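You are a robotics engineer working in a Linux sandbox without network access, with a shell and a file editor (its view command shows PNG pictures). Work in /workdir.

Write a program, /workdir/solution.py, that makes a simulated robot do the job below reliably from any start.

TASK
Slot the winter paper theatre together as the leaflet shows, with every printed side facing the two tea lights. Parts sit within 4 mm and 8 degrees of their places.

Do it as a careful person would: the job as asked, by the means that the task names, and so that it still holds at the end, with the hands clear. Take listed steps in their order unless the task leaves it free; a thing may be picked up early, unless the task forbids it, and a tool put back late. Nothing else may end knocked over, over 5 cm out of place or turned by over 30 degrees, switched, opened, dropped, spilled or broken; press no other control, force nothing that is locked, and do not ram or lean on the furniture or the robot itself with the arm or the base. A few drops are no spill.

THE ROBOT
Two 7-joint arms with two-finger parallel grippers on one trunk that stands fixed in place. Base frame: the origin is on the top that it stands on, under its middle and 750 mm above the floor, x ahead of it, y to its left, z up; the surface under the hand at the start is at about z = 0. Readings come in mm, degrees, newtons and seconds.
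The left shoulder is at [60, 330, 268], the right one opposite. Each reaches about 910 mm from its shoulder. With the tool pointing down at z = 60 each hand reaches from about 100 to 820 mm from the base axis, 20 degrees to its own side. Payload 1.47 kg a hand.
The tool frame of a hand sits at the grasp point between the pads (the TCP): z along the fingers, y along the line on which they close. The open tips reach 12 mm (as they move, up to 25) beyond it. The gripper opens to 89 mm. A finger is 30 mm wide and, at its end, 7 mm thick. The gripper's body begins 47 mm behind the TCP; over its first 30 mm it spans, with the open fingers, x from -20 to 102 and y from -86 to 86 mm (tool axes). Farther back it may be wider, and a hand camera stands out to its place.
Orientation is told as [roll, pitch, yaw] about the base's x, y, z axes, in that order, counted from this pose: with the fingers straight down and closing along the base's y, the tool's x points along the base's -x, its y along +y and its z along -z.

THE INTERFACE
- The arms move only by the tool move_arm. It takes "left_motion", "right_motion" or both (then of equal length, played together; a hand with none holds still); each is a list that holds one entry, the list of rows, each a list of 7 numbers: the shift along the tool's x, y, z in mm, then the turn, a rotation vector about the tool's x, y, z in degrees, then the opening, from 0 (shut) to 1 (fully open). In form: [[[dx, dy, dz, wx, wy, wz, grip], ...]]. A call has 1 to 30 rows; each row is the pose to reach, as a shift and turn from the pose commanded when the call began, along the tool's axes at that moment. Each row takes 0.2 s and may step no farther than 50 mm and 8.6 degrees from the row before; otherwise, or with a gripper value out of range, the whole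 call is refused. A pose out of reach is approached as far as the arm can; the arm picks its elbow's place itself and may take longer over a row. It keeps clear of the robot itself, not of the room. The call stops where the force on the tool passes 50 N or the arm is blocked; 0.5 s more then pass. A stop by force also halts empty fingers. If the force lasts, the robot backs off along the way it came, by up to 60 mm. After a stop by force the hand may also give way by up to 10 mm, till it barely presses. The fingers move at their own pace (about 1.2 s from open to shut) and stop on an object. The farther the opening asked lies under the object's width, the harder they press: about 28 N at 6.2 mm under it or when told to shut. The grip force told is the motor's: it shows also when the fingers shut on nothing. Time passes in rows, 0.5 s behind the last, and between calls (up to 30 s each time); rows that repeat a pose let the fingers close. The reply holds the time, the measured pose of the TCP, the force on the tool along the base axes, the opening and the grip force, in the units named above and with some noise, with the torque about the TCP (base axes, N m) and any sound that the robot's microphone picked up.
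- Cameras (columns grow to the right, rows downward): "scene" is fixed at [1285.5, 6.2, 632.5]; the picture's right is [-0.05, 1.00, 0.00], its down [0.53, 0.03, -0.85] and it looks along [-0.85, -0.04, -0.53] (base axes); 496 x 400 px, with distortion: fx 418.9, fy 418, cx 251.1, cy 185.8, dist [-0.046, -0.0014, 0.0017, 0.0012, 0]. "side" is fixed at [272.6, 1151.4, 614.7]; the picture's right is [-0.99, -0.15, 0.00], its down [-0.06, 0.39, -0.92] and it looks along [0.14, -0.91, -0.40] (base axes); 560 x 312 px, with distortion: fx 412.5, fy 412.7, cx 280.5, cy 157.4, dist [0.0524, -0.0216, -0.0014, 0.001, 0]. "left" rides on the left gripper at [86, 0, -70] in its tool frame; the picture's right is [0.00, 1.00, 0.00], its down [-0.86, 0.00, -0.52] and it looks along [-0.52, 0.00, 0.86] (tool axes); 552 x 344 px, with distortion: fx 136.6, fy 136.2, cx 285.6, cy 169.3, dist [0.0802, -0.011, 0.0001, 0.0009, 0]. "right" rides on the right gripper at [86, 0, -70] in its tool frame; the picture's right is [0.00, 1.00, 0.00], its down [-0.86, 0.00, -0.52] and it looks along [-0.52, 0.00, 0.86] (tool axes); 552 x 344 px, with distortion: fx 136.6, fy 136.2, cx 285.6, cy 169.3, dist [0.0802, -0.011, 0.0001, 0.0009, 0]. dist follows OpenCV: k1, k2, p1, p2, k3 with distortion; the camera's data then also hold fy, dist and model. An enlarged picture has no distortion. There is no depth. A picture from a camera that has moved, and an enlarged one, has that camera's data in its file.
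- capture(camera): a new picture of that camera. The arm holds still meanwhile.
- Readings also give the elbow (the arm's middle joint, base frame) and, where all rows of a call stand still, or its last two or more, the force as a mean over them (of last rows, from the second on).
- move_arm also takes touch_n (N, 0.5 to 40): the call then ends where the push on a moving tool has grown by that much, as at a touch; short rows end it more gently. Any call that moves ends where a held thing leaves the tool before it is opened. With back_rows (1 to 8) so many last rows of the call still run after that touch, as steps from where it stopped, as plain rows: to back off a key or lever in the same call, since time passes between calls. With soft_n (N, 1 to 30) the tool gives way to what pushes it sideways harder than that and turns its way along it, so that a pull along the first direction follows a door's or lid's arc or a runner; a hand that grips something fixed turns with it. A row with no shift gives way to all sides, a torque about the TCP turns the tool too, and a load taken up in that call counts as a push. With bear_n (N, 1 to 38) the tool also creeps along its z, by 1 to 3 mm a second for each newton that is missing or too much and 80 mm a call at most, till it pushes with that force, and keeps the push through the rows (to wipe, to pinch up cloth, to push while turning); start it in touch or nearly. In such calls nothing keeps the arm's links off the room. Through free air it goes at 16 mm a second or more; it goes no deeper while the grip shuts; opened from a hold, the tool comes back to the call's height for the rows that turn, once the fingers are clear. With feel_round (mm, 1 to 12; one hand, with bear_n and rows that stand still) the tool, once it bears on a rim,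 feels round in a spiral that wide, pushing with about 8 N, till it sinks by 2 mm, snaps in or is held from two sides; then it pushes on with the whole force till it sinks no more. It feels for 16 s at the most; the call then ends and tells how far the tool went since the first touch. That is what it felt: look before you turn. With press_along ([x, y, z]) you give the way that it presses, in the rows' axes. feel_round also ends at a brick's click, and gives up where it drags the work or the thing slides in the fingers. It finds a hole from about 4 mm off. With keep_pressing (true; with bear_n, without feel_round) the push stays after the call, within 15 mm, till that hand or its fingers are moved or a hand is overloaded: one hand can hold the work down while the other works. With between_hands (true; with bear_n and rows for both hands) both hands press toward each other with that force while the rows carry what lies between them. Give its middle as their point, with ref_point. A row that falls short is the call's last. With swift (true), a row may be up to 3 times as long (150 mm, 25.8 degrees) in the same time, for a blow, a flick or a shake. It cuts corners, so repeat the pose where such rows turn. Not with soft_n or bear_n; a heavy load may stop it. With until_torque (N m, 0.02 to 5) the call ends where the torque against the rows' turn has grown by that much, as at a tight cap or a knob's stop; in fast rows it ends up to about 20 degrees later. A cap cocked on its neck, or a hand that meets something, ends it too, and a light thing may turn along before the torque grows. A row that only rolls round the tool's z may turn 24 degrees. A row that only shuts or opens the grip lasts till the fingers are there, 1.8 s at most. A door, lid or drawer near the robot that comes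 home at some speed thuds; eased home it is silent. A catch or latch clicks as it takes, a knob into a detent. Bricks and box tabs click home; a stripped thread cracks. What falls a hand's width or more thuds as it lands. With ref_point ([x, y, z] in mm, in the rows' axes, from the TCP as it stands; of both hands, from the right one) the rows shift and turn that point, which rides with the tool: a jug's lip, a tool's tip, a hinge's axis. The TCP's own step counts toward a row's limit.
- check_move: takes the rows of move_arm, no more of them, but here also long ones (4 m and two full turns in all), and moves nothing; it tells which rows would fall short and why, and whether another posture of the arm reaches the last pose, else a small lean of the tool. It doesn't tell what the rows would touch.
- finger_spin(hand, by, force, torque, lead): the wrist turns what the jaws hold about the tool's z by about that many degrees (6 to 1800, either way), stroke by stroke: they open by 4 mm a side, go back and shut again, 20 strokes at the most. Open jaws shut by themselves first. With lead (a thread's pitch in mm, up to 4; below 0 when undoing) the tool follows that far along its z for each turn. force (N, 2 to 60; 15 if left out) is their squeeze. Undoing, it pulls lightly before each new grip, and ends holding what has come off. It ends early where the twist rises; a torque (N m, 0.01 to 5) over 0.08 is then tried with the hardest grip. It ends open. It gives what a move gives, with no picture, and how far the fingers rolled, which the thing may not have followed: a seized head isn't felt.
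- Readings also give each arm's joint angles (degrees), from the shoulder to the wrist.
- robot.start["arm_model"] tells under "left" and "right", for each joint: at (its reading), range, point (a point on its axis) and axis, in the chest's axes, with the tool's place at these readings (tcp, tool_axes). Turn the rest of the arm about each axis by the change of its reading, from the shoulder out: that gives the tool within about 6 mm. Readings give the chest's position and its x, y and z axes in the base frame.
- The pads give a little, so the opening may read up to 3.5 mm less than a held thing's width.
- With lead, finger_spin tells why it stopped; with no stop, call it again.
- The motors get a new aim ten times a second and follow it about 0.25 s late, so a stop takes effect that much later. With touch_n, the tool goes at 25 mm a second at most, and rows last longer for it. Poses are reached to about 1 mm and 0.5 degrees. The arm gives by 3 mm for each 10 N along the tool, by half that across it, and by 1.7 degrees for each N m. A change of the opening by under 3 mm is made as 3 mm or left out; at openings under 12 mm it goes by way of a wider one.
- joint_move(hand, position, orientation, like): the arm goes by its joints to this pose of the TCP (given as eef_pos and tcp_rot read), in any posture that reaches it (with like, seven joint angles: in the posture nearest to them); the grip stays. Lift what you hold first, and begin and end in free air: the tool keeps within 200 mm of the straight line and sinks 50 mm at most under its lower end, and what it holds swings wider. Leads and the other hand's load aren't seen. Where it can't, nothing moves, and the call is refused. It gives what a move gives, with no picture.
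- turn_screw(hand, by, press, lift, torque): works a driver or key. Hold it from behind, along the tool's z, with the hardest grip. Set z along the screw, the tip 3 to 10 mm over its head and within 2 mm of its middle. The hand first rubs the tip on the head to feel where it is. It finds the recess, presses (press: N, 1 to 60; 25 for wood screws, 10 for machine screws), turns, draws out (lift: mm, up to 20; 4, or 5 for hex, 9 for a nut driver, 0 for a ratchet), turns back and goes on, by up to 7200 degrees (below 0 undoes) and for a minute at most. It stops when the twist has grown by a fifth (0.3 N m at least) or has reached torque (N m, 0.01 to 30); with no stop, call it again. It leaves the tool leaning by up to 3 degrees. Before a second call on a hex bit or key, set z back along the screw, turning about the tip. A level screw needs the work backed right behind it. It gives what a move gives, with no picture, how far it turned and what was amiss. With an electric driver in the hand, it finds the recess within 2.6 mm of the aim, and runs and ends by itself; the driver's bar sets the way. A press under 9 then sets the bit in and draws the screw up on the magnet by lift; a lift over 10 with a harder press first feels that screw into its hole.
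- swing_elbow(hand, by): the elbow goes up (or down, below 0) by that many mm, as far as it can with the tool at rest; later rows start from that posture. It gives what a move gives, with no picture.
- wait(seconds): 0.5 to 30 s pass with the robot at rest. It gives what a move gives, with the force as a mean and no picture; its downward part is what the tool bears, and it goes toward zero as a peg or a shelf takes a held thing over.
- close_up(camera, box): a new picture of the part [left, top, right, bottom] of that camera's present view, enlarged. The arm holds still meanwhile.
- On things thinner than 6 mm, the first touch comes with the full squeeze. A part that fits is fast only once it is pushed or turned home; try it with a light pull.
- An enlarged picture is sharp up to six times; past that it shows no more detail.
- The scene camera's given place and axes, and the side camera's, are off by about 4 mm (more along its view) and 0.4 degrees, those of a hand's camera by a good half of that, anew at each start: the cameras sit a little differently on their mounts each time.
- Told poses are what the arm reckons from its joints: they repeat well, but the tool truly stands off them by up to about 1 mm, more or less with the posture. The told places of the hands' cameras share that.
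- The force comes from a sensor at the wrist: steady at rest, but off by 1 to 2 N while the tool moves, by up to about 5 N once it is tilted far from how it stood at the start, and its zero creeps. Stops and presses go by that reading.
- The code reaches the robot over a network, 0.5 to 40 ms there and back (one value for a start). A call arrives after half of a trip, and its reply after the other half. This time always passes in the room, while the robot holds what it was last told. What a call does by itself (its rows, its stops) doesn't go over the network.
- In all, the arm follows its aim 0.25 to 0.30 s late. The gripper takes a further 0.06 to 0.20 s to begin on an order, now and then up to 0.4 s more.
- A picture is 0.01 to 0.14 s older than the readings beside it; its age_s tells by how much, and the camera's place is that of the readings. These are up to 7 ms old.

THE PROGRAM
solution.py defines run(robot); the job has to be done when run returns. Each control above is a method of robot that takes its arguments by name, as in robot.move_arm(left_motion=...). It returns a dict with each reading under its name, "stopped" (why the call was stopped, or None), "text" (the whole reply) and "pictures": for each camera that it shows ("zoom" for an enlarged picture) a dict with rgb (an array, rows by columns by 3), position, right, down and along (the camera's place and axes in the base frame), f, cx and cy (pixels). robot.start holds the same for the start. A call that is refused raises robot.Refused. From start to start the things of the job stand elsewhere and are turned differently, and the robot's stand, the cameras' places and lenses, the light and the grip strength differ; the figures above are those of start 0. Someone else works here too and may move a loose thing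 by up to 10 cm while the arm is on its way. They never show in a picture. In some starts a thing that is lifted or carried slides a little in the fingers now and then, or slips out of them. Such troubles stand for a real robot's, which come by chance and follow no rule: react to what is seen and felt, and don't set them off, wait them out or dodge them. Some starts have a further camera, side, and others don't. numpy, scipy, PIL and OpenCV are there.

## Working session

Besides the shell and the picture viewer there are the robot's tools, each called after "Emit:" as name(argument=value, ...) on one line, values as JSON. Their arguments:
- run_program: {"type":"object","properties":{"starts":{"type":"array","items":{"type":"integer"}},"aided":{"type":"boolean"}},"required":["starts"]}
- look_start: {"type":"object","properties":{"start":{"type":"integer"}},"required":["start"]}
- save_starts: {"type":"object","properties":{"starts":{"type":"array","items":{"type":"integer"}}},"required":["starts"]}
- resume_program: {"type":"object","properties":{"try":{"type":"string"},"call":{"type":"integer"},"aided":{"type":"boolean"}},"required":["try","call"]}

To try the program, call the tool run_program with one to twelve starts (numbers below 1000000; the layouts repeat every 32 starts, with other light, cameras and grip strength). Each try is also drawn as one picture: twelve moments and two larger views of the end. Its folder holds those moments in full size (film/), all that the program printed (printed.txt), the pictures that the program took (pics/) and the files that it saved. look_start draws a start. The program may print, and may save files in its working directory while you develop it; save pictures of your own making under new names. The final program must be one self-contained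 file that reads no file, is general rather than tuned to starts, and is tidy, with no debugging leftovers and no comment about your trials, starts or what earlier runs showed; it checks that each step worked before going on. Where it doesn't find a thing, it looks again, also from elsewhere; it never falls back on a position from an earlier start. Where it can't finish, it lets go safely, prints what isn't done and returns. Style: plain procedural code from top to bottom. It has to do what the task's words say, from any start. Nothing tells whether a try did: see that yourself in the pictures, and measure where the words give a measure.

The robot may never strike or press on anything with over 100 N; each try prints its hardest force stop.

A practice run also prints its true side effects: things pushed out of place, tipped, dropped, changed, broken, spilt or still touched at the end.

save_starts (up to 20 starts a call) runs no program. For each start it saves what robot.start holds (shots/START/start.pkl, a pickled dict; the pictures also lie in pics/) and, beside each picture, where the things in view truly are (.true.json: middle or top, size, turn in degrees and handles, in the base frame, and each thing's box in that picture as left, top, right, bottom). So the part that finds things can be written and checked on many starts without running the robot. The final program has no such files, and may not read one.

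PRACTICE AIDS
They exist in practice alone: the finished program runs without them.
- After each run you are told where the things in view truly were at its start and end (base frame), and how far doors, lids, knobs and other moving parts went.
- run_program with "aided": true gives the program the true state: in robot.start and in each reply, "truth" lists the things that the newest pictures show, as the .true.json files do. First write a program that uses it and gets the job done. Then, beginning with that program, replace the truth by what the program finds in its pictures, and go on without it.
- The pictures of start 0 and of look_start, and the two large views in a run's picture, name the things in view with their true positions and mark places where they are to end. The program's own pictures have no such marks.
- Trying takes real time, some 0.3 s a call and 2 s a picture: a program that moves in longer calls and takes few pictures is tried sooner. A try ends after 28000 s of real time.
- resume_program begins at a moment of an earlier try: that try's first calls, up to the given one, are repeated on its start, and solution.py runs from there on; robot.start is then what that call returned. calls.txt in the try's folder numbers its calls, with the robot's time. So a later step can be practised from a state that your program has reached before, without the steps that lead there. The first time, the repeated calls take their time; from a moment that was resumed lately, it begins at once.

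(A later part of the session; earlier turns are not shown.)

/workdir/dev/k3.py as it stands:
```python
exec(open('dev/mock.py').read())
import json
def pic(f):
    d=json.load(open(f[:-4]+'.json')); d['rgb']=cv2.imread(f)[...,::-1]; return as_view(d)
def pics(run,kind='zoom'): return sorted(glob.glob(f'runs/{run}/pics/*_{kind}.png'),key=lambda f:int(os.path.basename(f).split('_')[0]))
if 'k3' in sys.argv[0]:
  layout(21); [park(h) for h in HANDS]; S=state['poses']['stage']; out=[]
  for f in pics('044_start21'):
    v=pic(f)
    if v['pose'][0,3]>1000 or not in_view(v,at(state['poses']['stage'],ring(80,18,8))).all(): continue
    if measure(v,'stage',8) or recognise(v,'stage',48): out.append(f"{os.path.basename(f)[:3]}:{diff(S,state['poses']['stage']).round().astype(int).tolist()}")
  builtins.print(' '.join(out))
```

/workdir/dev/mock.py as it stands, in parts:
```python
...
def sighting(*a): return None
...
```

```bash
cd /workdir && cat dev/k5.py && cat dev/mock.py
```

```text
exec(open('dev/k3.py').read())
layout(27); [park(h) for h in HANDS]; state['poses']['stage']=pose(522,-16,0,-93.4)
for n in list(PARTS)[:15]: state['parts'][n]=('stage',PARTS[n]['on_stage'])
n='second tea light'; state['parts'][n]=('nowhere',np.eye(4)); fs=pics('044_start27')[-12:]; ims=[]
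for k,reach in enumerate((130,200,320)):
    S=[sighting(pic(f),n) for f in fs[4*k:4*k+4]]; t=time.time()
    sc,F=find_light(S,n,np.array([500,20,200.]),reach); builtins.print(round(sc,2),at(F,[0,0,9]).round(),F[:3,2].round(2),round(time.time()-t))
    for v in S:
        im=np.clip(v['rgb'],0,255).astype(np.uint8).copy(); dots(im,v,at(F,np.r_[ring(18.5,0,24),ring(18.5,18,24),[[0,0,35],[0,0,27]]]),(255,0,0),1)
        u,w=[int(a[0]) for a in project(v,at(F,[[0,0,9]]))]; ims.append(cv2.resize(cv2.getRectSubPix(im,(130,130),(u,w)),(260,260),interpolation=cv2.INTER_CUBIC))
    if k==0: F0=F
wr('l.png',mont(ims,4))
set_loose(n,F0); stand_up(n); builtins.print([l for l in LOG if 'stand' in l],state['parts'][n][0])
"""kinematic mock: planning and routes without vision.  mock.py [-v] seeds...   (seed<32: layout as is)"""
import os; os.environ['OMP_NUM_THREADS']=os.environ['OPENBLAS_NUM_THREADS']='1'
exec(open('dev/t4.py').read().replace("__name__=='__main__'","0"))
import builtins,traceback
VERB='-v' in sys.argv; LOG=[]
def print(*a,**k):
    LOG.append(' '.join(map(str,a)))
    if VERB: builtins.print(*a,**k)
class Mock:
    class Refused(Exception): pass
    def __init__(s,st): s.r={k:v for k,v in st.items() if k not in('pictures','arm_model')}; s.r['stopped']=None; s.over=[]; s.n=0; s.refusals=0; s.short=[]
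    def put(s,hand,tool,J):
        s.r=dict(s.r); s.r[hand+'_eef_pos']=tool[:3,3].tolist(); s.r[hand+'_tcp_rot']=Rotation.from_matrix((tool@DOWN)[:3,:3]).as_euler('xyz',degrees=True).tolist(); s.r[hand+'_joint angles']=list(J)
    def joint_move(s,hand,position,orientation,like):
        s.n+=1; arm=state['arms'][hand]; T=forward(arm,np.linspace(s.r[hand+'_joint angles'],like,30))[0]; P=T[:,:3,3]; d=P[-1]-P[0]
        t=np.clip((P-P[0])@d/(d@d+1e-9),0,1)
        if norm(P-P[0]-t[:,None]*d,axis=1).max()>200 or P[:,2].min()<min(P[0,2],P[-1,2])-50 or (np.array(like)<arm['range'][:,0]).any() or (np.array(like)>arm['range'][:,1]).any(): s.refusals+=1; raise s.Refused('path')
        for n,(sup,loc) in state['parts'].items():
            if sup==hand:
                m=at(inv(state['poses']['stage']),(T@loc)[:,:3,3]); s.over.append((n,(norm(np.diff(m,axis=0),axis=1)*((np.abs(m[1:,0])<85)&(m[1:,1]>-45)&(m[1:,1]<95))).sum()))
        s.put(hand,pose(*position,*orientation[::-1])@DOWN,like); return s.r
    def move_arm(s,**k):
        s.n+=1
        for hand in HANDS:
            if hand+'_motion' in k:
                tool=tool_pose(hand)@twist(np.array(k[hand+'_motion'][0][-1][:6])); J,room=solve_joints(state['arms'][hand],[tool])
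                if room[0]<-2: s.short.append((hand,round(room[0])))
                s.put(hand,tool,J[0]); w=state['openings'][hand]; s.r[hand+'_grip_width']={0:2.7,35:38.8,31.5:35.4}.get(w,w)
        return s.r
    def wait(s,seconds): return s.r
def still_there(*a): return True
def in_place(*a): return True
def search(*a): return True
def lower(hand,support,local,back,on_top): glide(hand,state['poses'][support]@local); return 0
def search_card(name): print('SEARCH',name); return []
def sighting(*a): return None
def look(*a): return None
def refit(s,n,frames,*a): return frames[0]
def support_for(*a): return 1
def measure_held(n): pass
def search_light(n): print('SEARCH',n); return True
def search_fallen_light(n): return True
def free(boxes,others,gap): return box_gap(boxes,others)>gap
def foot(): return [box(state['poses']['leaflet'],(-212,212),(-2,186),(0,30)),*fixed_boxes()[1:]]+[box(pose(*a['point'][0,:2]),(-65,65),(-65,65),(0,100)) for a in state['arms'].values()]
def layout(seed):
    setup(seed%32); P=state['poses']; rng=np.random.default_rng(seed); state['judged']=np.eye(4)
    state['cameras']={k:as_view(v) for k,v in start(seed%32)['pictures'].items()}
    for h in HANDS: state['cameras'][h]['pose']=inv(tool_pose(h))@state['cameras'][h]['pose']
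    if seed>=32:
        S=P['stage']
        for _ in range(3000):
            P['stage']=pose(*rng.uniform(-70,70,2)*(rng.random()<.7))@S@pose(yaw=rng.uniform(0,360))
            if free([low_boxes()[1]],low_boxes()[2:]+foot()+standing_boxes(),10) and P['stage'][0,3]<590: break
        else: P['stage']=S
        for n in LIGHTS:
            L=P[n]
            for _ in range(300*(rng.random()<.5)):
                P[n]=pose(*L[:2,3]+rng.uniform(-70,70,2)); g=ground_under(at(P[n],ring(22,0,8))); P[n][2,3]=g[0]
                if np.ptp(g)==0 and g[0]<6 and P[n][0,3]<680 and free(part_boxes(n,P[n]),foot()+standing_boxes(n),15): break
            else: P[n]=L
    state['robot']=Mock(state['reading']); state['reading']=state['robot'].r
    for h in HANDS: glide(h,raised(tool_pose(h),400-tool_pose(h)[2,3])); set_grip(h,20)
    return state['robot']
def job(seed):
    t=time.time(); LOG.clear(); R=layout(seed); S=state['poses']['stage']; res='ok'; drift=np.random.default_rng(seed).uniform(-1,1,2)*[3,1]
    try:
        for h in HANDS:
            if not park(h): print('NOPARK',h)
        for name in PARTS:
            make_room(); install(name)
            if name in list(PARTS)[:4]: state['poses']['stage']=state['poses']['stage']@pose(*drift)
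        for name in CRESTS:
            grasps,costs=usual_grasps(name); rooms=rooms_at(name,state['parts'][name],HANDS,grasps,True); T=merits(rooms,rooms,costs)
            set_grip(HANDS[T.max(1).argmax()],20); approach(HANDS[T.max(1).argmax()],'stage',state['parts'][name][1]@grasps[T.max(0).argmax()],80,70)
    except Unfinished as e: res=f'FAIL {name}: {e}'
    except Exception as e: res='CRASH '+traceback.format_exc()[-300:]
    ms=[(int(m),n) for n,m in re.findall(r'^(.*) (?:left|right) merit (-?\d+)','\n'.join(LOG),re.M)]
    over={n:round(sum(d for k,d in R.over if k==n)) for n in list(PARTS)[13:]}
    builtins.print(seed,res,'| low',[m for m in ms if m[0]<6],'shift',diff(S,state['poses']['stage']).round().astype(int).tolist(),'over',list(over.values()),'ref',R.refusals,'short',R.short[:3],[l for l in LOG if 'NOPARK' in l or 'SEARCH' in l],round(time.time()-t),'s',flush=True)
if 'mock' in sys.argv[0]:
    for a in sys.argv[1:]:
        if a[0]!='-':
            for seed in (range(*map(int,a.split(':'))) if ':' in a else [int(a)]): job(seed)
```

```bash
cd /workdir && cp -r src dev/src_v7 && cat dev/k3.py | head -20; cat src/58_light.py; cat src/64_recover.py
```

```text
exec(open('dev/mock.py').read())
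import json
def pic(f):
    d=json.load(open(f[:-4]+'.json')); d['rgb']=cv2.imread(f)[...,::-1]; return as_view(d)
def pics(run,kind='zoom'): return sorted(glob.glob(f'runs/{run}/pics/*_{kind}.png'),key=lambda f:int(os.path.basename(f).split('_')[0]))
if 'k3' in sys.argv[0]:
  layout(21); [park(h) for h in HANDS]; S=state['poses']['stage']; out=[]
  for f in pics('044_start21'):
    v=pic(f)
    if v['pose'][0,3]>1000 or not in_view(v,at(state['poses']['stage'],ring(80,18,8))).all(): continue
    if measure(v,'stage',8) or recognise(v,'stage',48): out.append(f"{os.path.basename(f)[:3]}:{diff(S,state['poses']['stage']).round().astype(int).tolist()}")
  builtins.print(' '.join(out))


# ---------------------------------------------------------------- finding a tea light that stands or lies anyhow

def light_match(sightings, rows, width):
    """For each row (the middle of a tea light's body, and the bearing and tilt of its flame), how well it shows: by
    the body's colour, by a step in brightness along its silhouette, and by the yellow of the flame."""
    middles = np.float32(rows[:, None, :3])
    flames = np.float32(Rotation.from_euler("yz", rows[:, :2:-1], degrees=True).apply([0, 0, 1])[:, None])
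    total = 0
    for view in sightings:
        camera = np.float32(view["pose"])
        outward = np.cross(middles - camera[:3, 3], np.float32(ring(1, 0, 18)) @ camera[:3, :3].T)
        outward /= norm(outward, axis=2, keepdims=True)
        along = (outward * flames).sum(2, keepdims=True)
        across = (outward - along * flames) / np.sqrt(np.maximum(1 - along ** 2, 0.06))
        rim = 9 * np.clip(4 * along, -1, 1) * flames + 18.5 * across
        sides = [middles + rim + side * width * outward for side in (-1, 1)]
        (inner, open_to_view), (outer, _), (core, _) = (likeness(view, each) for each in (*sides, middles + rim / 2))
        body = (inner + core) / 2 * (1.3 - outer) - 0.3 - 0.3 * outer
        step = np.abs(np.subtract(*(sample(view, view["tones"], each)[..., 2] for each in sides)))
        flame, beside = (sample(view, view["tones"], middles + 16 * flames + each)[..., 1]
                         for each in (0, 9 * outward[:, ::3]))
        total += (open_to_view * (body + np.minimum(step / 0.15, 0.8) - 0.4)).mean(1)
        total += np.clip((np.median(beside, 1) - flame[:, 0]) / 0.38, 0, 0.4)
    return total / len(sightings)


def find_light(sightings, name, spot, reach):
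    """The support for the pose that fits a tea light best within `reach` of the spot, on the ground or on top of the
    panels, and that pose."""
    places, random = grid(span(reach, 7), span(reach, 7), [0]) + [*spot[:2], 0], np.random.default_rng(0)
    places[:, 2] = ground_under(places)
    places[distances_to([box(state["poses"]["stage"], (-75, 75), (-35, 85), (0, 20))], places)[:, 0] == 0, 2] = 114
    places = places[distances_to(standing_boxes(name), places + [0, 0, 9]).min(1) > 8]
    ways = np.r_[[(9, 0, 0)], grid([19], range(0, 360, 45), [90, 135])]
    rows = (np.pad(places, ((0, 0), (0, 2)))[:, None] + np.pad(ways, ((0, 0), (2, 0)))).reshape(-1, 5)
    for size, count in ((6, 300), (4, 150), (3, 60), (2, 30), (1.5, 20), (1, 10), (0.5, 1)):
        views = blurred(sightings, spot, 0.4 * size)
        best, scores = best_shifts(lambda each: light_match(views, each, 1.5 + 0.6 * size), rows, count)
        rows = best.repeat(4000 // count, 0)
        rows = np.r_[best, rows + random.normal(size=rows.shape) * size * [0.5, 0.5, 0.3, 4, 2]]
    frame = pose(*best[0])
    if abs(frame[2, 2]) > 0.9:
        frame = pose(*best[0, :3])
    elif frame[2, 2] > 0.5:
        frame = frame @ pose(pitch=180)
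    return scores[0], frame @ pose(z=-9)


def search_fallen_light(name):
    """Looks for a tea light round where it was last, wider and wider, and notes how it lies; tells if it shows."""
    spot, found = middle_of(name), []
    for turn, reach in SEARCHES:
        sightings = [sighting(view, name) for view in views_from_all_sides(spot, reach, turn)]
        found.append(find_light(sightings, name, spot, reach))
        print("   fallen", name, untwist(found[-1][1]).round(), round(np.degrees(np.arccos(found[-1][1][2, 2]))), round(found[-1][0], 2)); show(sightings, name, found[-1][1], "fallen")  # debug
        if found[-1][0] > 0.75:
            break
    support, frame = max(found, key=lambda option: option[0])
    if support > 0.6:
        set_loose(name, frame)
    return support > 0.6


# ---------------------------------------------------------------- a part that has slid in the fingers or fallen

def meet(name, poses):
    """Brings the held card and the other hand together in free air, that hand at one of these poses in the card's
    frame, the tools leaning toward each other; tells which pose it is, or None."""
    hand, held = state["parts"][name]
    places = grid((320, 420, 520), span(250, 125), (200, 280), (-30, 0, 30), (0, -25), (-20, 0, 20))
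    trays = np.array([at(state["poses"][rack], [*tray[:2], 0]) for rack, tray in TRAYS.items()])
    to_tray = norm(places[:, None, :2] - trays[:, :2], axis=2).min(1)
    to_stage = norm(places[:, :2] - state["poses"]["stage"][:2, 3], axis=1)
    costs = (places[:, 2] + norm(places[:, 3:], axis=1) + np.maximum(to_tray, 70) - np.minimum(to_stage, 200)) / 10
    for number, far in enumerate(poses):
        ways = {hand: held[2, :3], other(hand): far[:3, 2]}
        half = np.arccos(np.clip(ways[hand] @ far[:3, 2], -1, 1)) / 2
        turn, _ = Rotation.align_vectors([[0, side * np.sin(half), -np.cos(half)] for side in (-1, 1)],
                                         [ways[each] for each in HANDS])
        centred = twist([0, 0, 0, *turn.as_rotvec(degrees=True)]) @ pose(z=-CARDS[name]["height"] / 2)
        frames = np.array([pose(*place) @ centred for place in places])
        rooms = np.min([comfort(hand, raised(frames @ inv(held), -25), grip_width(hand)),
                        comfort(other(hand), raised(frames @ far, -25), 20),
                        [box_gap(part_boxes(name, frame), standing_boxes() + fixed_boxes()) for frame in frames]], 0)
        for best in np.argsort(costs - np.minimum(rooms, 45))[:3]:
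            print("   meet", number, places[best], round(rooms[best]))  # debug
            if rooms[best] > 20 and bring(hand, frames[best] @ inv(held)) and travel(other(hand), frames[best] @ far):
                return number
    return None


def slanted(pads, frame, slant):
    """The pose of a card that is pinched edge to edge, turned so that its normal has that share along the line on
    which the pads close."""
    normal = pads[:3, :3].T @ frame[:3, 1]
    wanted = normal * [1, 0, 1] / norm(normal[::2]) * np.sqrt(1 - slant ** 2) + [0, slant, 0]
    return pads @ twist([0, 0, 0, *np.degrees(np.cross(normal, wanted))]) @ inv(pads) @ frame


def measure_held(name):
    """Corrects how the card lies in the fingers. The other hand's camera shows that, with the hand's own where the
    card is pinched by its edges. The jaws leave it free to swing round the pads, and to have been mistaken for its
    other side."""
    hand, before = state["parts"][name][0], state["parts"][name]
    pinched, pads = grip_width(hand) > 6, tool_pose(hand) @ pose(z=15)
    views = [look(each, surroundings(name)) for each in (HANDS if pinched else [other(hand)])]
    frames = [pads @ pose(pitch=swing) @ inv(pads) @ part_pose(name) for swing in span(36, 4)]
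    squared = np.r_[0, 0, 0, np.cross([0, 1, 0], before[1][1, :3])]
    free = np.eye(6) - np.outer(squared, squared) if pinched else ALONG_PADS
    for margin, size in ((14, 9), (4, 2.5)):
        sightings = [held_sighting(view, name, margin) for view in views]
        frame = refit(sightings, name, frames, size, free)
        frames = [slanted(pads, frame, before[1][1, 1]) if pinched else frame] * 6
        state["parts"][name] = (hand, inv(tool_pose(hand)) @ frames[0])
    turned = refit(sightings, name, flipped(name, np.array(frames[:1]))[1:].repeat(2, 0), 2.5, ALONG_PADS)
    supports = [support_for(sightings, name, frame) + 0.3 * max(print_match(sightings, name, frame[None])[0], 0)
                for frame in (frames[0], turned)]
    print("   held", untwist(inv(tool_pose(hand) @ before[1]) @ frames[0]).round(1), np.round(supports, 2)); show(sightings, name, frames[0], "held", before=before)  # debug
    if supports[1] > supports[0] + 0.025:
        state["parts"][name] = (hand, inv(tool_pose(hand)) @ turned)
    if max(supports) < SURE:
        state["parts"][name] = before


def inspect(name):
    """Has the other hand's camera look at the held card along the line on which the fingers close, from behind."""
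    hand, held = state["parts"][name]
    turn = inv(held)
    turn[:3, 3] = 0, 0, CARDS[name]["height"] / 2
    poses = [turn @ pose(roll=side) @ pose(yaw=roll) @ pose(-60, 0, -110)
             for side in (-90, 90) for roll in (0, 180, 90, -90)]
    set_grip(other(hand), 20)
    if meet(name, [each for each in poses if each[1, 2] < 0.7]) is not None:
        measure_held(name)


def room_beside(grasps, holding, width):
    """The room that a hand has to take a card in each of these grasps, beside the one that holds it."""
    boxes = hand_boxes(holding, width + 6)
    return np.array([3 * min(box_gap(hand_boxes(grasp @ pose(z=-back), 18), boxes) for back in (0, 40)) - 8
                     for grasp in grasps])


def room_above(name, holding, width):
    """The room that a grasp leaves for the other hand to take the card from above."""
    ways = grid((CARDS[name]["grip"], CARDS[name]["height"] - 10), (0, 180), (-30, 0, 30))
    rooms = room_beside([finger_pose(0, *way, 3) for way in ways], holding, width)
    return (np.minimum(rooms, 24) - 8 * (ways[:, 0] != ways[0, 0]) - np.abs(ways[:, 2]) / 6).max()


def times_tried(grasp, tried):
    return sum(norm((grasp - each)[:3, 3]) < 12 for each in tried)


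def taking_grasps(name, tried):
    """The best grasps for the other hand to take the held card in: so that it can set it down, or else so that it
    can pass it back."""
    giver, held = state["parts"][name]
    grasps, costs = face_grasps(name)
    rooms, leans = room_beside(grasps, inv(held), grip_width(giver)), np.array([lean_of(grasp) for grasp in grasps])
    costs = costs + [4 * times_tried(grasp, tried) for grasp in grasps]
    usable = (rooms > 0) & (leans < 35)
    if usable.any():
        taking = rooms[None, usable, None]
        _, (scores,) = best_carry(name, [other(giver)], grasps[usable], (costs + leans / 3)[usable], taking)
        if scores.max() > 0:
            return grasps[usable][np.argsort(-scores)[:6]]
    usable = (rooms > 0) & (leans < 125)
    usable[np.flatnonzero(usable)[np.argsort(costs[usable])[60:]]] = False
    usable |= (rooms > 0) & (costs < 5) & (CARDS[name]["width"] < 60)
    scores = np.minimum(rooms[usable], [room_above(name, grasp, 3) for grasp in grasps[usable]]) - 2 * costs[usable]
    return grasps[usable][np.argsort(-scores)[:6]]


def hand_over(name, tried):
    """Passes the card to the other hand, and looks how it lies in the hand that has it in the end."""
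    giver, grasps = state["parts"][name][0], taking_grasps(name, tried)
    taker, pinched = other(giver), grip_width(giver) > 6
    set_grip(taker, 18)
    number = meet(name, grasps @ pose(z=-55))
    if number is None:
        raise Unfinished(f"the {name} cannot be passed to the other hand")
    grasp = grasps[number]
    print("   hand over", giver, "to", taker, untwist(grasp @ DOWN).round())  # debug
    if pinched:
        measure_held(name)
    target = pose(*-tool_pose(giver)[:3, 2] * pinched) @ part_pose(name) @ grasp
    if norm(untwist(inv(tool_pose(taker)) @ target)[3:]) > 30:
        return
    glide(taker, target @ pose(z=-55), 5)
    if not glide(taker, target, 3, touch_n=3):
        with suppress(Dropped):
            set_grip(taker, 0)
    print("   taken", grip_width(taker), state["reading"][taker + "_wrist_force"])  # debug
    if holds(taker) and grip_width(taker) < 5:
        note_held(name, taker, grasp)
    else:
        tried.append(grasp)
    leaving = other(state["parts"][name][0])
    set_grip(leaving, grip_width(leaving) + 11)
    glide(leaving, tool_pose(leaving) @ pose(z=-60), 8)
    inspect(name)


def settled(name, frame):
    """The card's pose, laid flat on the ground if it is nearly so."""
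    middle, up = at(frame, [0, 0, CARDS[name]["height"] / 2]), frame[:3, 1] * np.sign(frame[2, 1])
    if up[2] < np.cos(np.radians(3)) or abs(middle[2] - 1.5 - ground_under(middle)) > 2:
        return frame
    level = twist([*middle[:2], ground_under(middle) + 1.5, *np.degrees(np.cross(up, [0, 0, 1]))])
    return level @ pose(*-middle) @ frame


def search_card(name):
    """Looks for a card round where it was last, wider and wider, and notes where it is; the sightings that show it."""
    spot = middle_of(name)
    places = resting_places(name) + [("stage", CARDS[name]["on_stage"] @ turn) for turn in turns_of(name)]
    seats = np.array([state["poses"][support] @ local for support, local in places])
    for turn, reach in SEARCHES:
        sightings = [sighting(view, name) for view in views_from_all_sides(spot, reach, turn)]
        frame = find_card(sightings, name, spot, reach, seats)
        print("   found", name, untwist(frame).round(), round(support_for(sightings, name, frame), 2), len(sightings)); show(sightings, name, frame, "found")  # debug
        if support_for(sightings, name, frame) > SURE:
            misses = np.array([untwist(inv(seat) @ frame) for seat in seats])
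            seated = (norm(misses[:, :3], axis=1) < 2.5) & (norm(misses[:, 3:], axis=1) < 7)
            set_loose(name, settled(name, frame))
            if seated.any():
                state["parts"][name] = places[seated.argmax()]
            return sightings
    raise Unfinished(f"the {name} cannot be found")


def levelled(name, grasp, width):
    """A pinch as it is and, where the card lies askew, with the jaws level and as deep as its lower edge."""
    slope = np.arcsin((part_pose(name) @ grasp)[2, 1])
    if not 7 < np.degrees(abs(slope)) < 35:
        return [(grasp, width)]
    across = width * np.cos(slope) + 3 * abs(np.sin(slope))
    middle = grasp @ pose(z=tip_reach(width), roll=np.degrees(slope))
    return [(grasp, width), (middle @ pose(z=width / 2 * abs(np.sin(slope)) - tip_reach(across)), across)]


def loose_grasps(name):
    """The ways to pick up a loose card: each as the grasp, the width held, the opening to come with, and a cost."""
    ways = [(grasp, 3, opening, cost + min(lean_of(grasp), 45) / 8 + (opening < 16) * 3)
            for grasp, cost in zip(*face_grasps(name)) for opening in (16, 10)]
    spares = (24, 18) if name == "night sky" else (10, 6)
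    for rank, (x, z, angle, width) in enumerate(PINCHES[name]):
        for roll, yaw, tilt in grid((-90, 90), (-90, 90), (0, -15, 15)):
            square = pose(x, 0, z, pitch=-angle) @ pose(roll=roll) @ finger_pose(0, -1.5, yaw, tilt, width)
            low_side = 10 * np.sign(square[1, 0] * square[1, 2])
            lowest = at(square, grid([low_side], [1.5 - width / 2, width / 2 - 1.5], [24]))
            if not tilt or depth_inside(name, lowest).min() > 0:
                ways += [(grasp, across, across + spare, 8 + rank / 2 + abs(tilt) / 4 + 3 * narrow + 4 * askew)
                         for askew, (grasp, across) in enumerate(levelled(name, square, width))
                         for narrow, spare in enumerate(spares)]
    return ways


def ways_out(name, rim, floor):
    """The shifts over the floor that give a card with that rim the most room."""
    middle = middle_of(name)
    walls = np.array([each for each in standing_boxes(name) + low_boxes() + fixed_boxes() if top_of(each) > floor + 1])
    nearest = min((state["poses"][thing] for thing in ("stage", *PLATES)), key=lambda each: norm(each[:3, 3] - middle))
    ways = at(pose(yaw=yaw_of(nearest)), np.concatenate([ring(length, 0, 24) for length in (20, 35, 50, 70, 95)]))
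    gaps = distances_to(walls, rim * [1, 1, 0] + [0, 0, floor + 1.5] + ways[:, None])
    rooms = np.minimum((gaps - [40 * (top_of(each) > floor + 55) for each in walls]).min(2), 24)
    scores = rooms.min(1) + rooms.mean(1) - norm(ways, axis=1) / 10 - (norm(middle + ways, axis=1) - norm(middle)) / 12
    walls[:, 3, :3] = np.maximum(walls[:, 3, :3] - 1, 1.5)
    paths = ways[:, None, None] * np.linspace(0, 1, 25)[:, None, None]
    touching = np.array([(distances_to(walls, rim + path).min(2) == 0).sum(1) for path in paths])
    free = (touching.max(1) <= touching[:, 0]) & [ground_under(middle + way) == floor for way in ways]
    return ways[free][np.argsort(-scores[free])[:8]]


def shoving_poses(name, way, floor):
    """Where the shut finger tips can start to slide a card that way: behind its edge, or on its face. Each as the
    tool's pose, whether it pushes the edge, and a cost."""
    inner = card_edges(name, 8, 80)[2]
    spot = inner[(np.minimum(depth_inside(name, inner), 8) - norm(inner - inner.mean(0), axis=1) / 20).argmax()]
    options = [(pose(*at(part_pose(name), spot), yaw) @ finger_pose(0, 1.5, 0, tilt, 0), False, 20 + abs(tilt) / 3)
               for yaw in range(0, 360, 30) for tilt in (0, -15, 15)]
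    track = pose(*at(part_pose(name), inner.mean(0))[:2], floor, np.degrees(np.arctan2(way[1], way[0])))
    rim = at(inv(track) @ part_pose(name), card_edges(name, 1, 300)[0])
    for yaw, length, width in ((90, 11, 19), (270, 11, 19), (0, 19, 11), (180, 19, 11)):
        for aside in (0, -3, 3):
            start = track @ pose(rim[np.abs(rim[:, 1] - aside) < width, 0].min(initial=0) - length, aside)
            if ground_under(start[:3, 3]) == floor:
                options.append((start @ finger_pose(0, 1.5, yaw, 0, 0), True, length / 2 + abs(aside) - 5))
    return options


def shove(name):
    """Slides a card that lies hemmed in to where there is more room; tells if there is such a place."""
    rim = at(part_pose(name), card_edges(name, 1, 80)[0])
    floor, options = ground_under(rim[rim[:, 2].argmin()]), []
    for rank, way in enumerate(ways_out(name, rim, floor)):
        starts = shoving_poses(name, way, floor)
        tools = np.array([tool for tool, _, _ in starts])
        for hand in HANDS:
            rooms = np.min([comfort(hand, pose(*way * share) @ tools, 0, rise, name=name)
                            for share, rise in ((0, 80), (0.5, 0), (1, 80))], 0)
            options += [(min(room, 20) - cost - 2 * rank, hand, way, tool, pushes)
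                        for room, (tool, pushes, cost) in zip(rooms, starts) if room > 0]
    if not options:
        return False
    _, hand, way, tool, pushes = max(options, key=lambda option: option[0])
    print("   shove", name, way.round(), hand, pushes, round(_), len(options))  # debug
    set_grip(hand, 0)
    if bring(hand, raised(tool, 90)):
        if not glide(hand, raised(tool, 7), 5, touch_n=4):
            glide(hand, raised(tool, -5), 0.8, touch_n=2)
            print("   touched", (tool_pose(hand) - tool)[2, 3].round(1))  # debug
            if pushes:
                glide(hand, raised(tool_pose(hand), 1.5))
                glide(hand, pose(*way * (1 + 4 / norm(way))) @ tool_pose(hand), 4, touch_n=4)
            else:
                glide(hand, pose(*way) @ tool_pose(hand), 4, bear_n=3, press_along=(-tool_pose(hand)[2, :3]).tolist())
            print("   shoved", (tool_pose(hand) - tool)[:3, 3].round(1))  # debug
        lift(hand, 90)
    note_lost(name)
    return True


def pick_up(name, sightings, tried):
    """Picks up a loose card by its faces or, where it lies flat, by its edges, and not where it has been tried."""
    frame, options = part_pose(name), []
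    ways = [way for way in loose_grasps(name) if (frame @ way[0])[2, 2] < -0.4]
    tools = np.array([frame @ grasp @ pose(z=-3 * (width > 3)) for grasp, width, _, _ in ways])
    held_widths, openings = np.array([way[1:3] for way in ways]).T
    for hand in HANDS:
        rooms = np.min([comfort(hand, tools @ pose(z=-back), widths, rise, part_boxes(name, frame), name)
                        for back, widths, rise in ((0, openings, 80), (45, openings, 80), (0, held_widths, 0))], 0)
        options += [(min(room, 16) + min(room, 90) / 100 - way[3] - 8 * times_tried(way[0], tried), hand, way)
                    for room, way in zip(rooms, ways) if room > 0]
    options = [(merit + (12 if lean_of(way[0]) < 35 else max(room_above(name, *way[:2]), -4) / 2), hand, way)
               for merit, hand, way in sorted(options, key=lambda option: -option[0])[:80]]
    merit, hand, way = max(options, key=lambda option: option[0], default=(-99, None, None))
    if merit < -6 and shove(name):
        return
    if not options:
        raise Unfinished(f"the {name} lies where no hand can take it")
    grasp, width, opening, _ = way
    print("   pick up", name, hand, round(merit), "of", len(options), untwist(grasp).round(), width, opening)  # debug
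    tried.append(grasp)
    set_grip(hand, opening)
    before = frame @ grasp @ pose(z=-45)
    if bring(hand, raised(before, 80)) and not glide(hand, before, 5, touch_n=4):
        sightings = sightings + [sighting(look(hand, surroundings(name)), name)]
        set_loose(name, settled(name, refit(sightings, name, [frame] * 10, 2)))
        print("   close", untwist(inv(frame) @ part_pose(name)).round(1), round(support_for(sightings[-1:], name, part_pose(name)), 2)); show(sightings[-1:], name, part_pose(name), "close")  # debug
        target = part_pose(name) @ grasp
        glide(hand, target @ pose(z=-45), 5)
        if not glide(hand, target @ pose(z=-7), 4, touch_n=3):
            glide(hand, target @ pose(z=5 * (width > 3)), 0.6, touch_n=2)
        print("   reached", untwist(inv(target) @ tool_pose(hand)).round(1))  # debug
        if (inv(target) @ tool_pose(hand))[2, 3] > -4:
            set_grip(hand, 0, max(tip_reach(width) - tip_reach(opening), 0))
            print("   shut", grip_width(hand))  # debug
            if holds(hand) and abs(grip_width(hand) - width) < 5:
                note_held(name, hand, grasp)
                lift(hand, 120)
                if width == 3:
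                    inspect(name)
                return
        set_grip(hand, opening)
        glide(hand, target @ pose(z=-45), 5)
    lift(hand, 80)
    note_lost(name)


def stand_up(name):
    """Finds a tea light that may have tumbled. Unless it stands in its well, a hand takes it across its body and sets
    it on a rack's plate, so far upright that it tips onto its base. Tells if it was found."""
    if not search_fallen_light(name):
        return False
    well = LIGHTS[name]["on_stage"]
    if norm((state["poses"]["stage"] @ well - part_pose(name))[:2, 3]) < 4 and part_pose(name)[2, 2] > 0.9:
        state["parts"][name] = ("stage", well)
        return True
    leans = span(105, 7.5)
    tool = pose(z=tip_reach(37) - 4) @ DOWN
    grasps = np.array([pose(z=9, pitch=lean) @ tool for lean in leans])
    as_upright = np.array([pose(z=17, pitch=lean) @ tool for lean in np.clip(leans, -55, 55)])
    taking = rooms_at(name, state["parts"][name], HANDS, grasps, True)
    place, table = best_carry(name, HANDS, as_upright, np.abs(leans) / 8, taking, False)
    print("   stand up", name, table.max().round(), leans[table.max(0).argmax()], taking.max().round(), place[0])  # debug
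    if table.max() <= 0:
        raise Unfinished(f"the {name} lies where no hand can take it")
    number, best = np.unravel_index(table.argmax(), table.shape)
    hand, target = HANDS[number], part_pose(name) @ turns_of(name)[taking[number, best].argmax()] @ grasps[best]
    opening, holding, _ = LIGHTS[name]["jaws"]
    set_grip(hand, opening)
    arrived = bring(hand, raised(target, 70))
    note_lost(name)
    if arrived:
        if not glide(hand, target, 4, touch_n=4):
            set_grip(hand, holding)
        print("   gripped", grip_width(hand))  # debug
        if holds(hand):
            state["parts"][name] = (hand, inv(as_upright[best]))
        lift(hand, 70)
        if holds(hand):
            put(name, *place, 12)
    return True
```

```bash
cd /workdir && python - <<'E'
s=open('dev/mock.py').read()
s=s.replace("def sighting(*a): return None","real_sighting=sighting\ndef sighting(*a): return None")
open('dev/mock.py','w').write(s)
s=open('dev/k5.py').read().replace("S=[sighting(","S=[real_sighting(")
open('dev/k5.py','w').write(s)
E
timeout 500 python dev/k5.py; cat /tmp/mk/a.txt | cut -c1-200
```

```text
1.32 [535.  26. 135.] [-0.02  0.98  0.21] 1
1.25 [535.  28. 135.] [ 0.05  0.96 -0.29] 1
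1.1 [534.  25. 132.] [-0.    1.    0.06] 3
['   stand up second tea light 11.0 52.5 99.0 figure rack'] figure rack
0 ok | low [] shift [3, -2, 0] over [178, 144, 150] ref 0 short [] [] 20 s
1 ok | low [] shift [0, 4, 0] over [155, 151, 181] ref 0 short [] [] 30 s
2 ok | low [] shift [-6, -2, 0] over [0, 0, 0] ref 0 short [] [] 20 s
```

View /workdir/v/l.png

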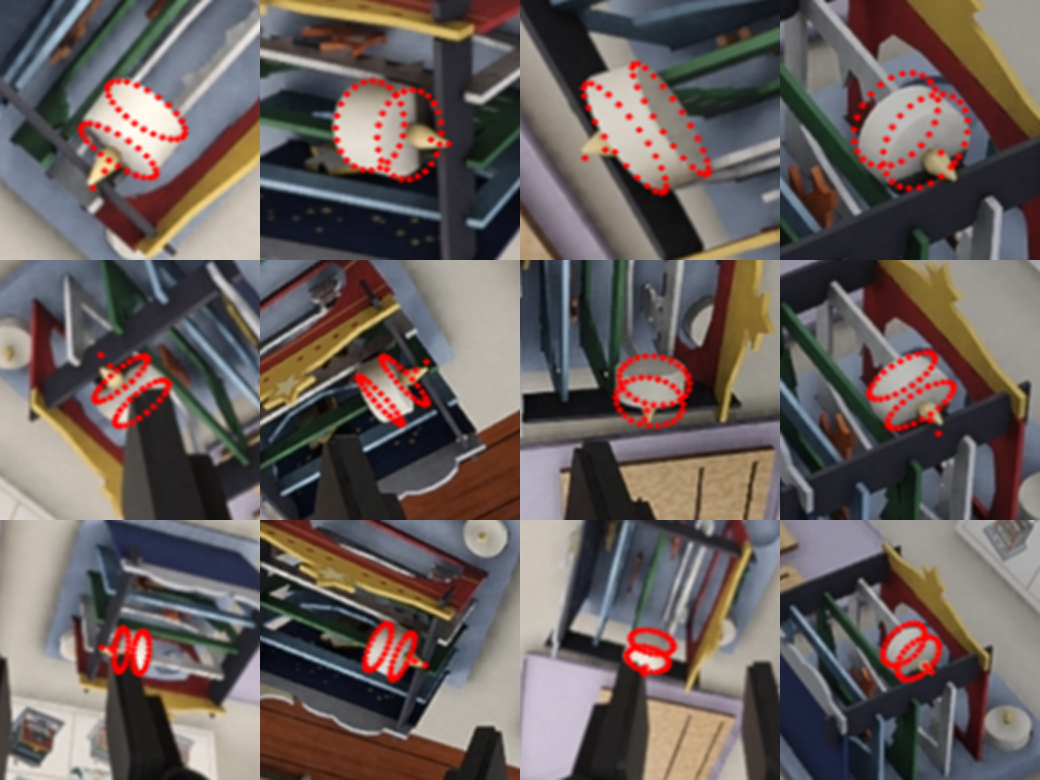

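```bash
cd /workdir && cat src/10_head.py src/20_geom.py src/22_kit.py | cut -c1-200; cat src/40_arm.py
```

```text
"""Slots the winter paper theatre together in the order of its leaflet.

Lengths are in mm and angles in degrees. A pose is a 4 x 4 matrix in the base frame. A card's own frame has its
origin in the middle of its lower edge, x along that edge, z up and the printed side toward -y. The front of the
stage, with the tea lights, is toward -y as well.
"""
from contextlib import suppress
from functools import cache
from itertools import cycle, islice

import cv2
import numpy as np
from numpy.linalg import inv, norm
from scipy.ndimage import gaussian_filter
from scipy.spatial.transform import Rotation

HANDS = ("left", "right")


class Unfinished(Exception):
    """Why the job cannot go on."""


class Dropped(Exception):
    """The part has left the fingers."""


# ---------------------------------------------------------------- poses and pictures

def pose(x=0.0, y=0.0, z=0.0, yaw=0.0, pitch=0.0, roll=0.0):
    result = np.eye(4)
    if yaw or pitch or roll:
        result[:3, :3] = Rotation.from_euler("xyz", [roll, pitch, yaw], degrees=True).as_matrix()
    result[:3, 3] = x, y, z
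    return result


def twist(six):
    """The pose made of a shift and a rotation vector."""
    result = pose(*six[:3])
    result[:3, :3] = Rotation.from_rotvec(six[3:], degrees=True).as_matrix()
    return result


def untwist(frame):
    return np.r_[frame[:3, 3], Rotation.from_matrix(frame[:3, :3]).as_rotvec(degrees=True)]


def yaw_of(frame):
    return np.degrees(np.arctan2(-frame[0, 1], frame[1, 1]))


def at(frame, points):
    return np.asarray(points, float) @ frame[:3, :3].T + frame[:3, 3]


def grid(*axes):
    return np.stack(np.meshgrid(*axes, indexing="ij"), -1).reshape(-1, len(axes)).astype(float)


def span(reach, step):
    return np.arange(-round(reach / step), round(reach / step) + 1) * step


def ring(radius, z, count):
    angles = np.arange(count) * 2 * np.pi / count
    return np.c_[radius * np.cos(angles), radius * np.sin(angles), np.full(count, z)]


def as_view(picture):
    """A picture together with its camera's pose (x right, y down, z along the view)."""
    frame = pose(*picture["position"])
    frame[:3, :3] = Rotation.from_matrix(np.c_[picture["right"], picture["down"], picture["along"]]).as_matrix()
    return {**picture, "pose": frame, "rgb": picture["rgb"].astype(np.float32)}


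def project(view, points):
    """Pixel columns and rows of points; what lies behind the camera falls outside the picture."""
    to_camera = inv(view["pose"]).astype(np.float32)
    x, y, z = np.moveaxis(np.asarray(points, np.float32) @ to_camera[:3, :3].T + to_camera[:3, 3], -1, 0)
    ahead = z > 0.3 * np.abs(x) + 0.3 * np.abs(y)
    x, y = x / np.where(ahead, z, 1), y / np.where(ahead, z, 1)
    if view.get("dist") is not None:
        square = np.minimum(x * x + y * y, 6)
        scale = 1 + square * (float(view["dist"][0]) + square * float(view["dist"][1]))
        x, y = x * scale, y * scale
    return (np.where(ahead, float(view["f"]) * x + float(view["cx"]), np.float32(-99)),
            float(view.get("fy", view["f"])) * y + float(view["cy"]))


def sample(view, image, points):
    """The values of an image of that view where the points show; zero outside it."""
    columns, rows = (a.reshape(-1, a.shape[-1]) for a in project(view, points))
    return cv2.remap(image, columns, rows, cv2.INTER_LINEAR).reshape(points.shape[:-1] + image.shape[2:])


def in_view(view, points):
    columns, rows = project(view, points)
    height, width = view["rgb"].shape[:2]
    return (columns > 2) & (columns < width - 3) & (rows > 2) & (rows < height - 3)


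def placed(frame, shifts, points):
    """The points of a thing at `frame` after each of the shifts (x, y, yaw) in its own axes."""
    cos, sin = np.cos(np.radians(shifts[:, 2:])), np.sin(np.radians(shifts[:, 2:]))
    x, y, z = points.T
    moved = np.stack([shifts[:, :1] + cos * x - sin * y, shifts[:, 1:2] + sin * x + cos * y, z + 0 * cos], -1)
    return at(frame, moved)


def best_shifts(score, shifts, count=1):
    """The shifts that score highest, and their scores."""
    scores = np.concatenate([score(shifts[i:i + 4000]) for i in range(0, len(shifts), 4000)])
    order = np.argsort(-scores)[:count]
    return shifts[order], scores[order]


# ---------------------------------------------------------------- the kit

def cutout(rack, in_rack, on_stage, width, height, grip, sink=12, foot=20, jaws=(20, 0, 14)):
    """A card: where it stands in its rack (x, y, yaw) and on the stage (x, y, z, yaw), its size, how high over its
    lower edge the finger tips take it, how deep it sinks into its place, the width of its foot, and the jaws'
    opening to come over it, to hold it and to let go of it."""
    return {"rack": rack, "in_rack": pose(*in_rack[:2], 5, in_rack[2]), "on_stage": pose(*on_stage), "width": width,
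            "height": height, "grip": grip, "sink": sink, "foot": foot, "jaws": jaws}


def panel(in_rack, on_stage):
    return cutout("panel rack", (0, in_rack, 0), (0, on_stage, 6), 150, 112, 92, foot=150)


# All parts, in the order of the leaflet.
CARDS = {
    "cottage": cutout("figure rack", (-35, -23.5, 0), (22, 70, 6), 42, 64, 32),
    "deer": cutout("figure rack", (35, -23.5, 0), (-16, 40, 6), 42, 58, 26),
    "fox": cutout("figure rack", (0, -78.5, 0), (26, 10, 6), 44, 48, 24),
    "snowman": cutout("figure rack", (65, -78.5, 0), (-40, -20, 6), 24, 57, 28),
    "night sky": panel(80, 85),
    "hill": panel(-40, 55),
    "forest": panel(40, 25),
    "icicles": panel(-80, -5),
    "curtain": panel(0, -35),
    "first comb": cutout("panel rack", (154, 0, 90), (-64, 25, 102, 90), 140, 30, 18.5, 16, 140),
    "second comb": cutout("panel rack", (118, 0, 90), (64, 25, 102, 90), 140, 30, 18.5, 16, 140),
    "moon crest": cutout("figure rack", (0, 78.5, 0), (0, 85, 120), 146, 48, 11, foot=146),
    "star crest": cutout("figure rack", (0, 31.5, 0), (0, -35, 120), 146, 45, 13, foot=146),
    "sleigh": cutout("figure rack", (-65, -78.5, 0), (0, -70, 6), 42, 35, 20, jaws=(52, 35, 50)),
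}
LIGHTS = {name: {"on_stage": pose(x, -70, 12), "height": 35, "grip": 7, "sink": 6, "jaws": (52, 31.5, 47)}
          for name, x in (("first tea light", -62), ("second tea light", 62))}
PARTS = {**CARDS, **LIGHTS}
PANELS = ("night sky", "hill", "forest", "icicles", "curtain")
COMBS = ("first comb", "second comb")
CRESTS = ("moon crest", "star crest")
PLAY = 5  # how far a panel's top can lean either way in its slot


# ---------------------------------------------------------------- the arm and what it may touch

DOWN = np.diag([-1.0, 1.0, -1.0, 1.0])
# The shifts and turns that shut jaws leave open: they centre a part between them and turn it flat to their pads.
ALONG_PADS = np.diag([1, 0, 1, 0, 1, 0])


def forward(arm, joints):
    """For rows of joint angles: the tool's poses, and a point on each joint's axis and its direction."""
    turn, shift = np.tile(np.eye(3), (len(joints), 1, 1)), np.tile(arm["chest"], (len(joints), 1))
    points, axes = [], []
    for i, change in enumerate((joints - arm["at"]).T):
        points.append(turn @ arm["point"][i] + shift)
        axes.append(turn @ arm["axis"][i])
        step = Rotation.from_rotvec(axes[i] * change[:, None], degrees=True).as_matrix()
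        turn, shift = step @ turn, (step @ (shift - points[i])[..., None])[..., 0] + points[i]
    tools = np.tile(np.eye(4), (len(joints), 1, 1))
    tools[:, :3, :3], tools[:, :3, 3] = turn @ arm["tool_axes"].T, turn @ arm["tcp"] + shift
    return tools, np.stack(points, 1), np.stack(axes, 1)


def solve_joints(arm, tools):
    """Elbow-up joint angles for the tool poses, and the room that each leaves to the arm's limits in degrees."""
    tools = np.asarray(tools)
    side = -np.sign(arm["point"][0, 1])
    bearing = np.degrees(np.arctan2(*(tools[:, :2, 3] - arm["point"][0, :2]).T[::-1]))
    yaws = np.array([yaw_of(tool) for tool in tools])
    joints = np.tile([0.0, 10, -arm["swivel"], 90, 0, 80, 0], (len(tools), 1))
    joints[:, 0], joints[:, 6] = side * bearing + arm["swivel"], -side * ((yaws - bearing) % 360 - 180)
    free = [0, 1, 3, 4, 5, 6]
    for _ in range(18):
        now, points, axes = forward(arm, joints)
        turn = Rotation.from_matrix(tools[:, :3, :3] @ now[:, :3, :3].transpose(0, 2, 1)).as_rotvec()
        miss = np.c_[tools[:, :3, 3] - now[:, :3, 3], 200 * turn]
        slopes = np.dstack([np.cross(axes, now[:, None, :3, 3] - points), 200 * axes])[:, free]
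        step = np.linalg.solve(slopes @ slopes.transpose(0, 2, 1) + 200 * np.eye(6), slopes @ miss[..., None])
        joints[:, free] += np.degrees(np.clip(step[..., 0], -0.3, 0.3))
    joints[:, 6] = (joints[:, 6] + 180) % 360 - 180
    room = np.minimum(joints - arm["range"][:, 0], arm["range"][:, 1] - joints).min(1)
    room = np.minimum(room, np.minimum(joints[:, 3] - 28, joints[:, 5] - 10))
    return joints, np.where(norm(miss, axis=1) < 1, room, -norm(miss, axis=1))


def box(frame, x, y, z):
    """A box that spans these ranges of the frame: its pose, with its half sizes in the last row."""
    result = frame @ pose(sum(x) / 2, sum(y) / 2, sum(z) / 2)
    result[3, :3] = [abs(end - start) / 2 for start, end in (x, y, z)]
    return result


def top_of(each):
    return each[2, 3] + np.abs(each[2, :3]) @ each[3, :3]


def distances_to(boxes, points):
    """How far each of the points lies outside each of the boxes."""
    boxes = np.asarray(boxes)
    inside = np.einsum("...bi,bij->...bj", points[..., None, :] - boxes[:, :3, 3], boxes[:, :3, :3])
    return norm(np.maximum(np.abs(inside) - boxes[:, 3, :3], 0), axis=-1)


def tip_reach(width):
    """How far the finger tips stand beyond the TCP at this opening."""
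    return np.sqrt(55 ** 2 - (width / 2 - 8.6) ** 2) - 30


def hand_boxes(tool, width):
    tip, half = tip_reach(width), width / 2
    boxes = [box(tool, (-20, 20), (-max(52, half + 42), max(52, half + 42)), (-50, tip - 58)),
             box(tool, (-38, 38), (-52, 52), (-150, -47)),
             box(tool, (-58, 0), (-25, 25), (-122, -78)),
             box(tool, (0, 102), (-24, 24), (-92, -53))]
    for side in (-1, 1):
        for thick, back, front in ((7, 12, 0), (12, 34, 12), (18, 60, 34)):
            boxes.append(box(tool, (-15.5, 15.5), (side * half, side * (half + thick)), (tip - back, tip - front)))
    return boxes


def box_gap(ones, others):
    """The least gap between two sets of boxes, along the axes that part them; negative where they overlap."""
    a, b = np.asarray(ones)[:, None], np.asarray(others)[None]
    a_axes, b_axes = np.broadcast_arrays(a[..., :3, :3].swapaxes(2, 3), b[..., :3, :3].swapaxes(2, 3))
    crossed = np.cross(a_axes[:, :, :, None], b_axes[:, :, None]).reshape(*a_axes.shape[:2], 9, 3)
    axes = np.concatenate([a_axes, b_axes, crossed / (norm(crossed, axis=3, keepdims=True) + 1e-9)], 2)
    gaps = (np.abs(axes @ (a - b)[..., :3, 3:])[..., 0] - (np.abs(axes @ a[..., :3, :3]) * a[..., 3:, :3]).sum(3)
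            - (np.abs(axes @ b[..., :3, :3]) * b[..., 3:, :3]).sum(3))
    return np.where(norm(axes, axis=3) > 0.9, gaps, -np.inf).max(2).min()


def arm_links(arm, joints):
    """For rows of joint angles, the arm's links as rods with round ends: start, end and radius."""
    tools, points, axes = forward(arm, joints)
    upward = (points[:, 2] - points[:, 1]) / norm(arm["point"][2] - arm["point"][1])
    housing = points[:, 1] - np.sign(arm["point"][0, 1]) * 88 * axes[:, 1]
    bend = points[:, 4] + axes[:, 4] * ((points[:, 3] - points[:, 4]) * axes[:, 4]).sum(1)[:, None]
    wrist = tools[:, :3, 3] - 247 * tools[:, :3, 2]
    return [(points[:, 1], points[:, 2], 58), (points[:, 2], points[:, 3], 70), (points[:, 3], bend, 60),
            (bend, points[:, 4], 58), (points[:, 4], wrist, 62), (wrist, wrist + 110 * tools[:, :3, 2], 52)] + [
        (start - 18 * upward, start + 140 * upward, 31)
        for start in (housing + ahead * np.cross(axes[:, 1], upward) for ahead in (-25, 25))]


def arm_gaps(arm, joints, boxes):
    """For rows of joint angles, the least gap between the arm's links and the boxes."""
    return np.min([distances_to(boxes, np.linspace(start, end, 16)).min((0, 2)) - radius
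                   for start, end, radius in arm_links(arm, joints)], 0)
```

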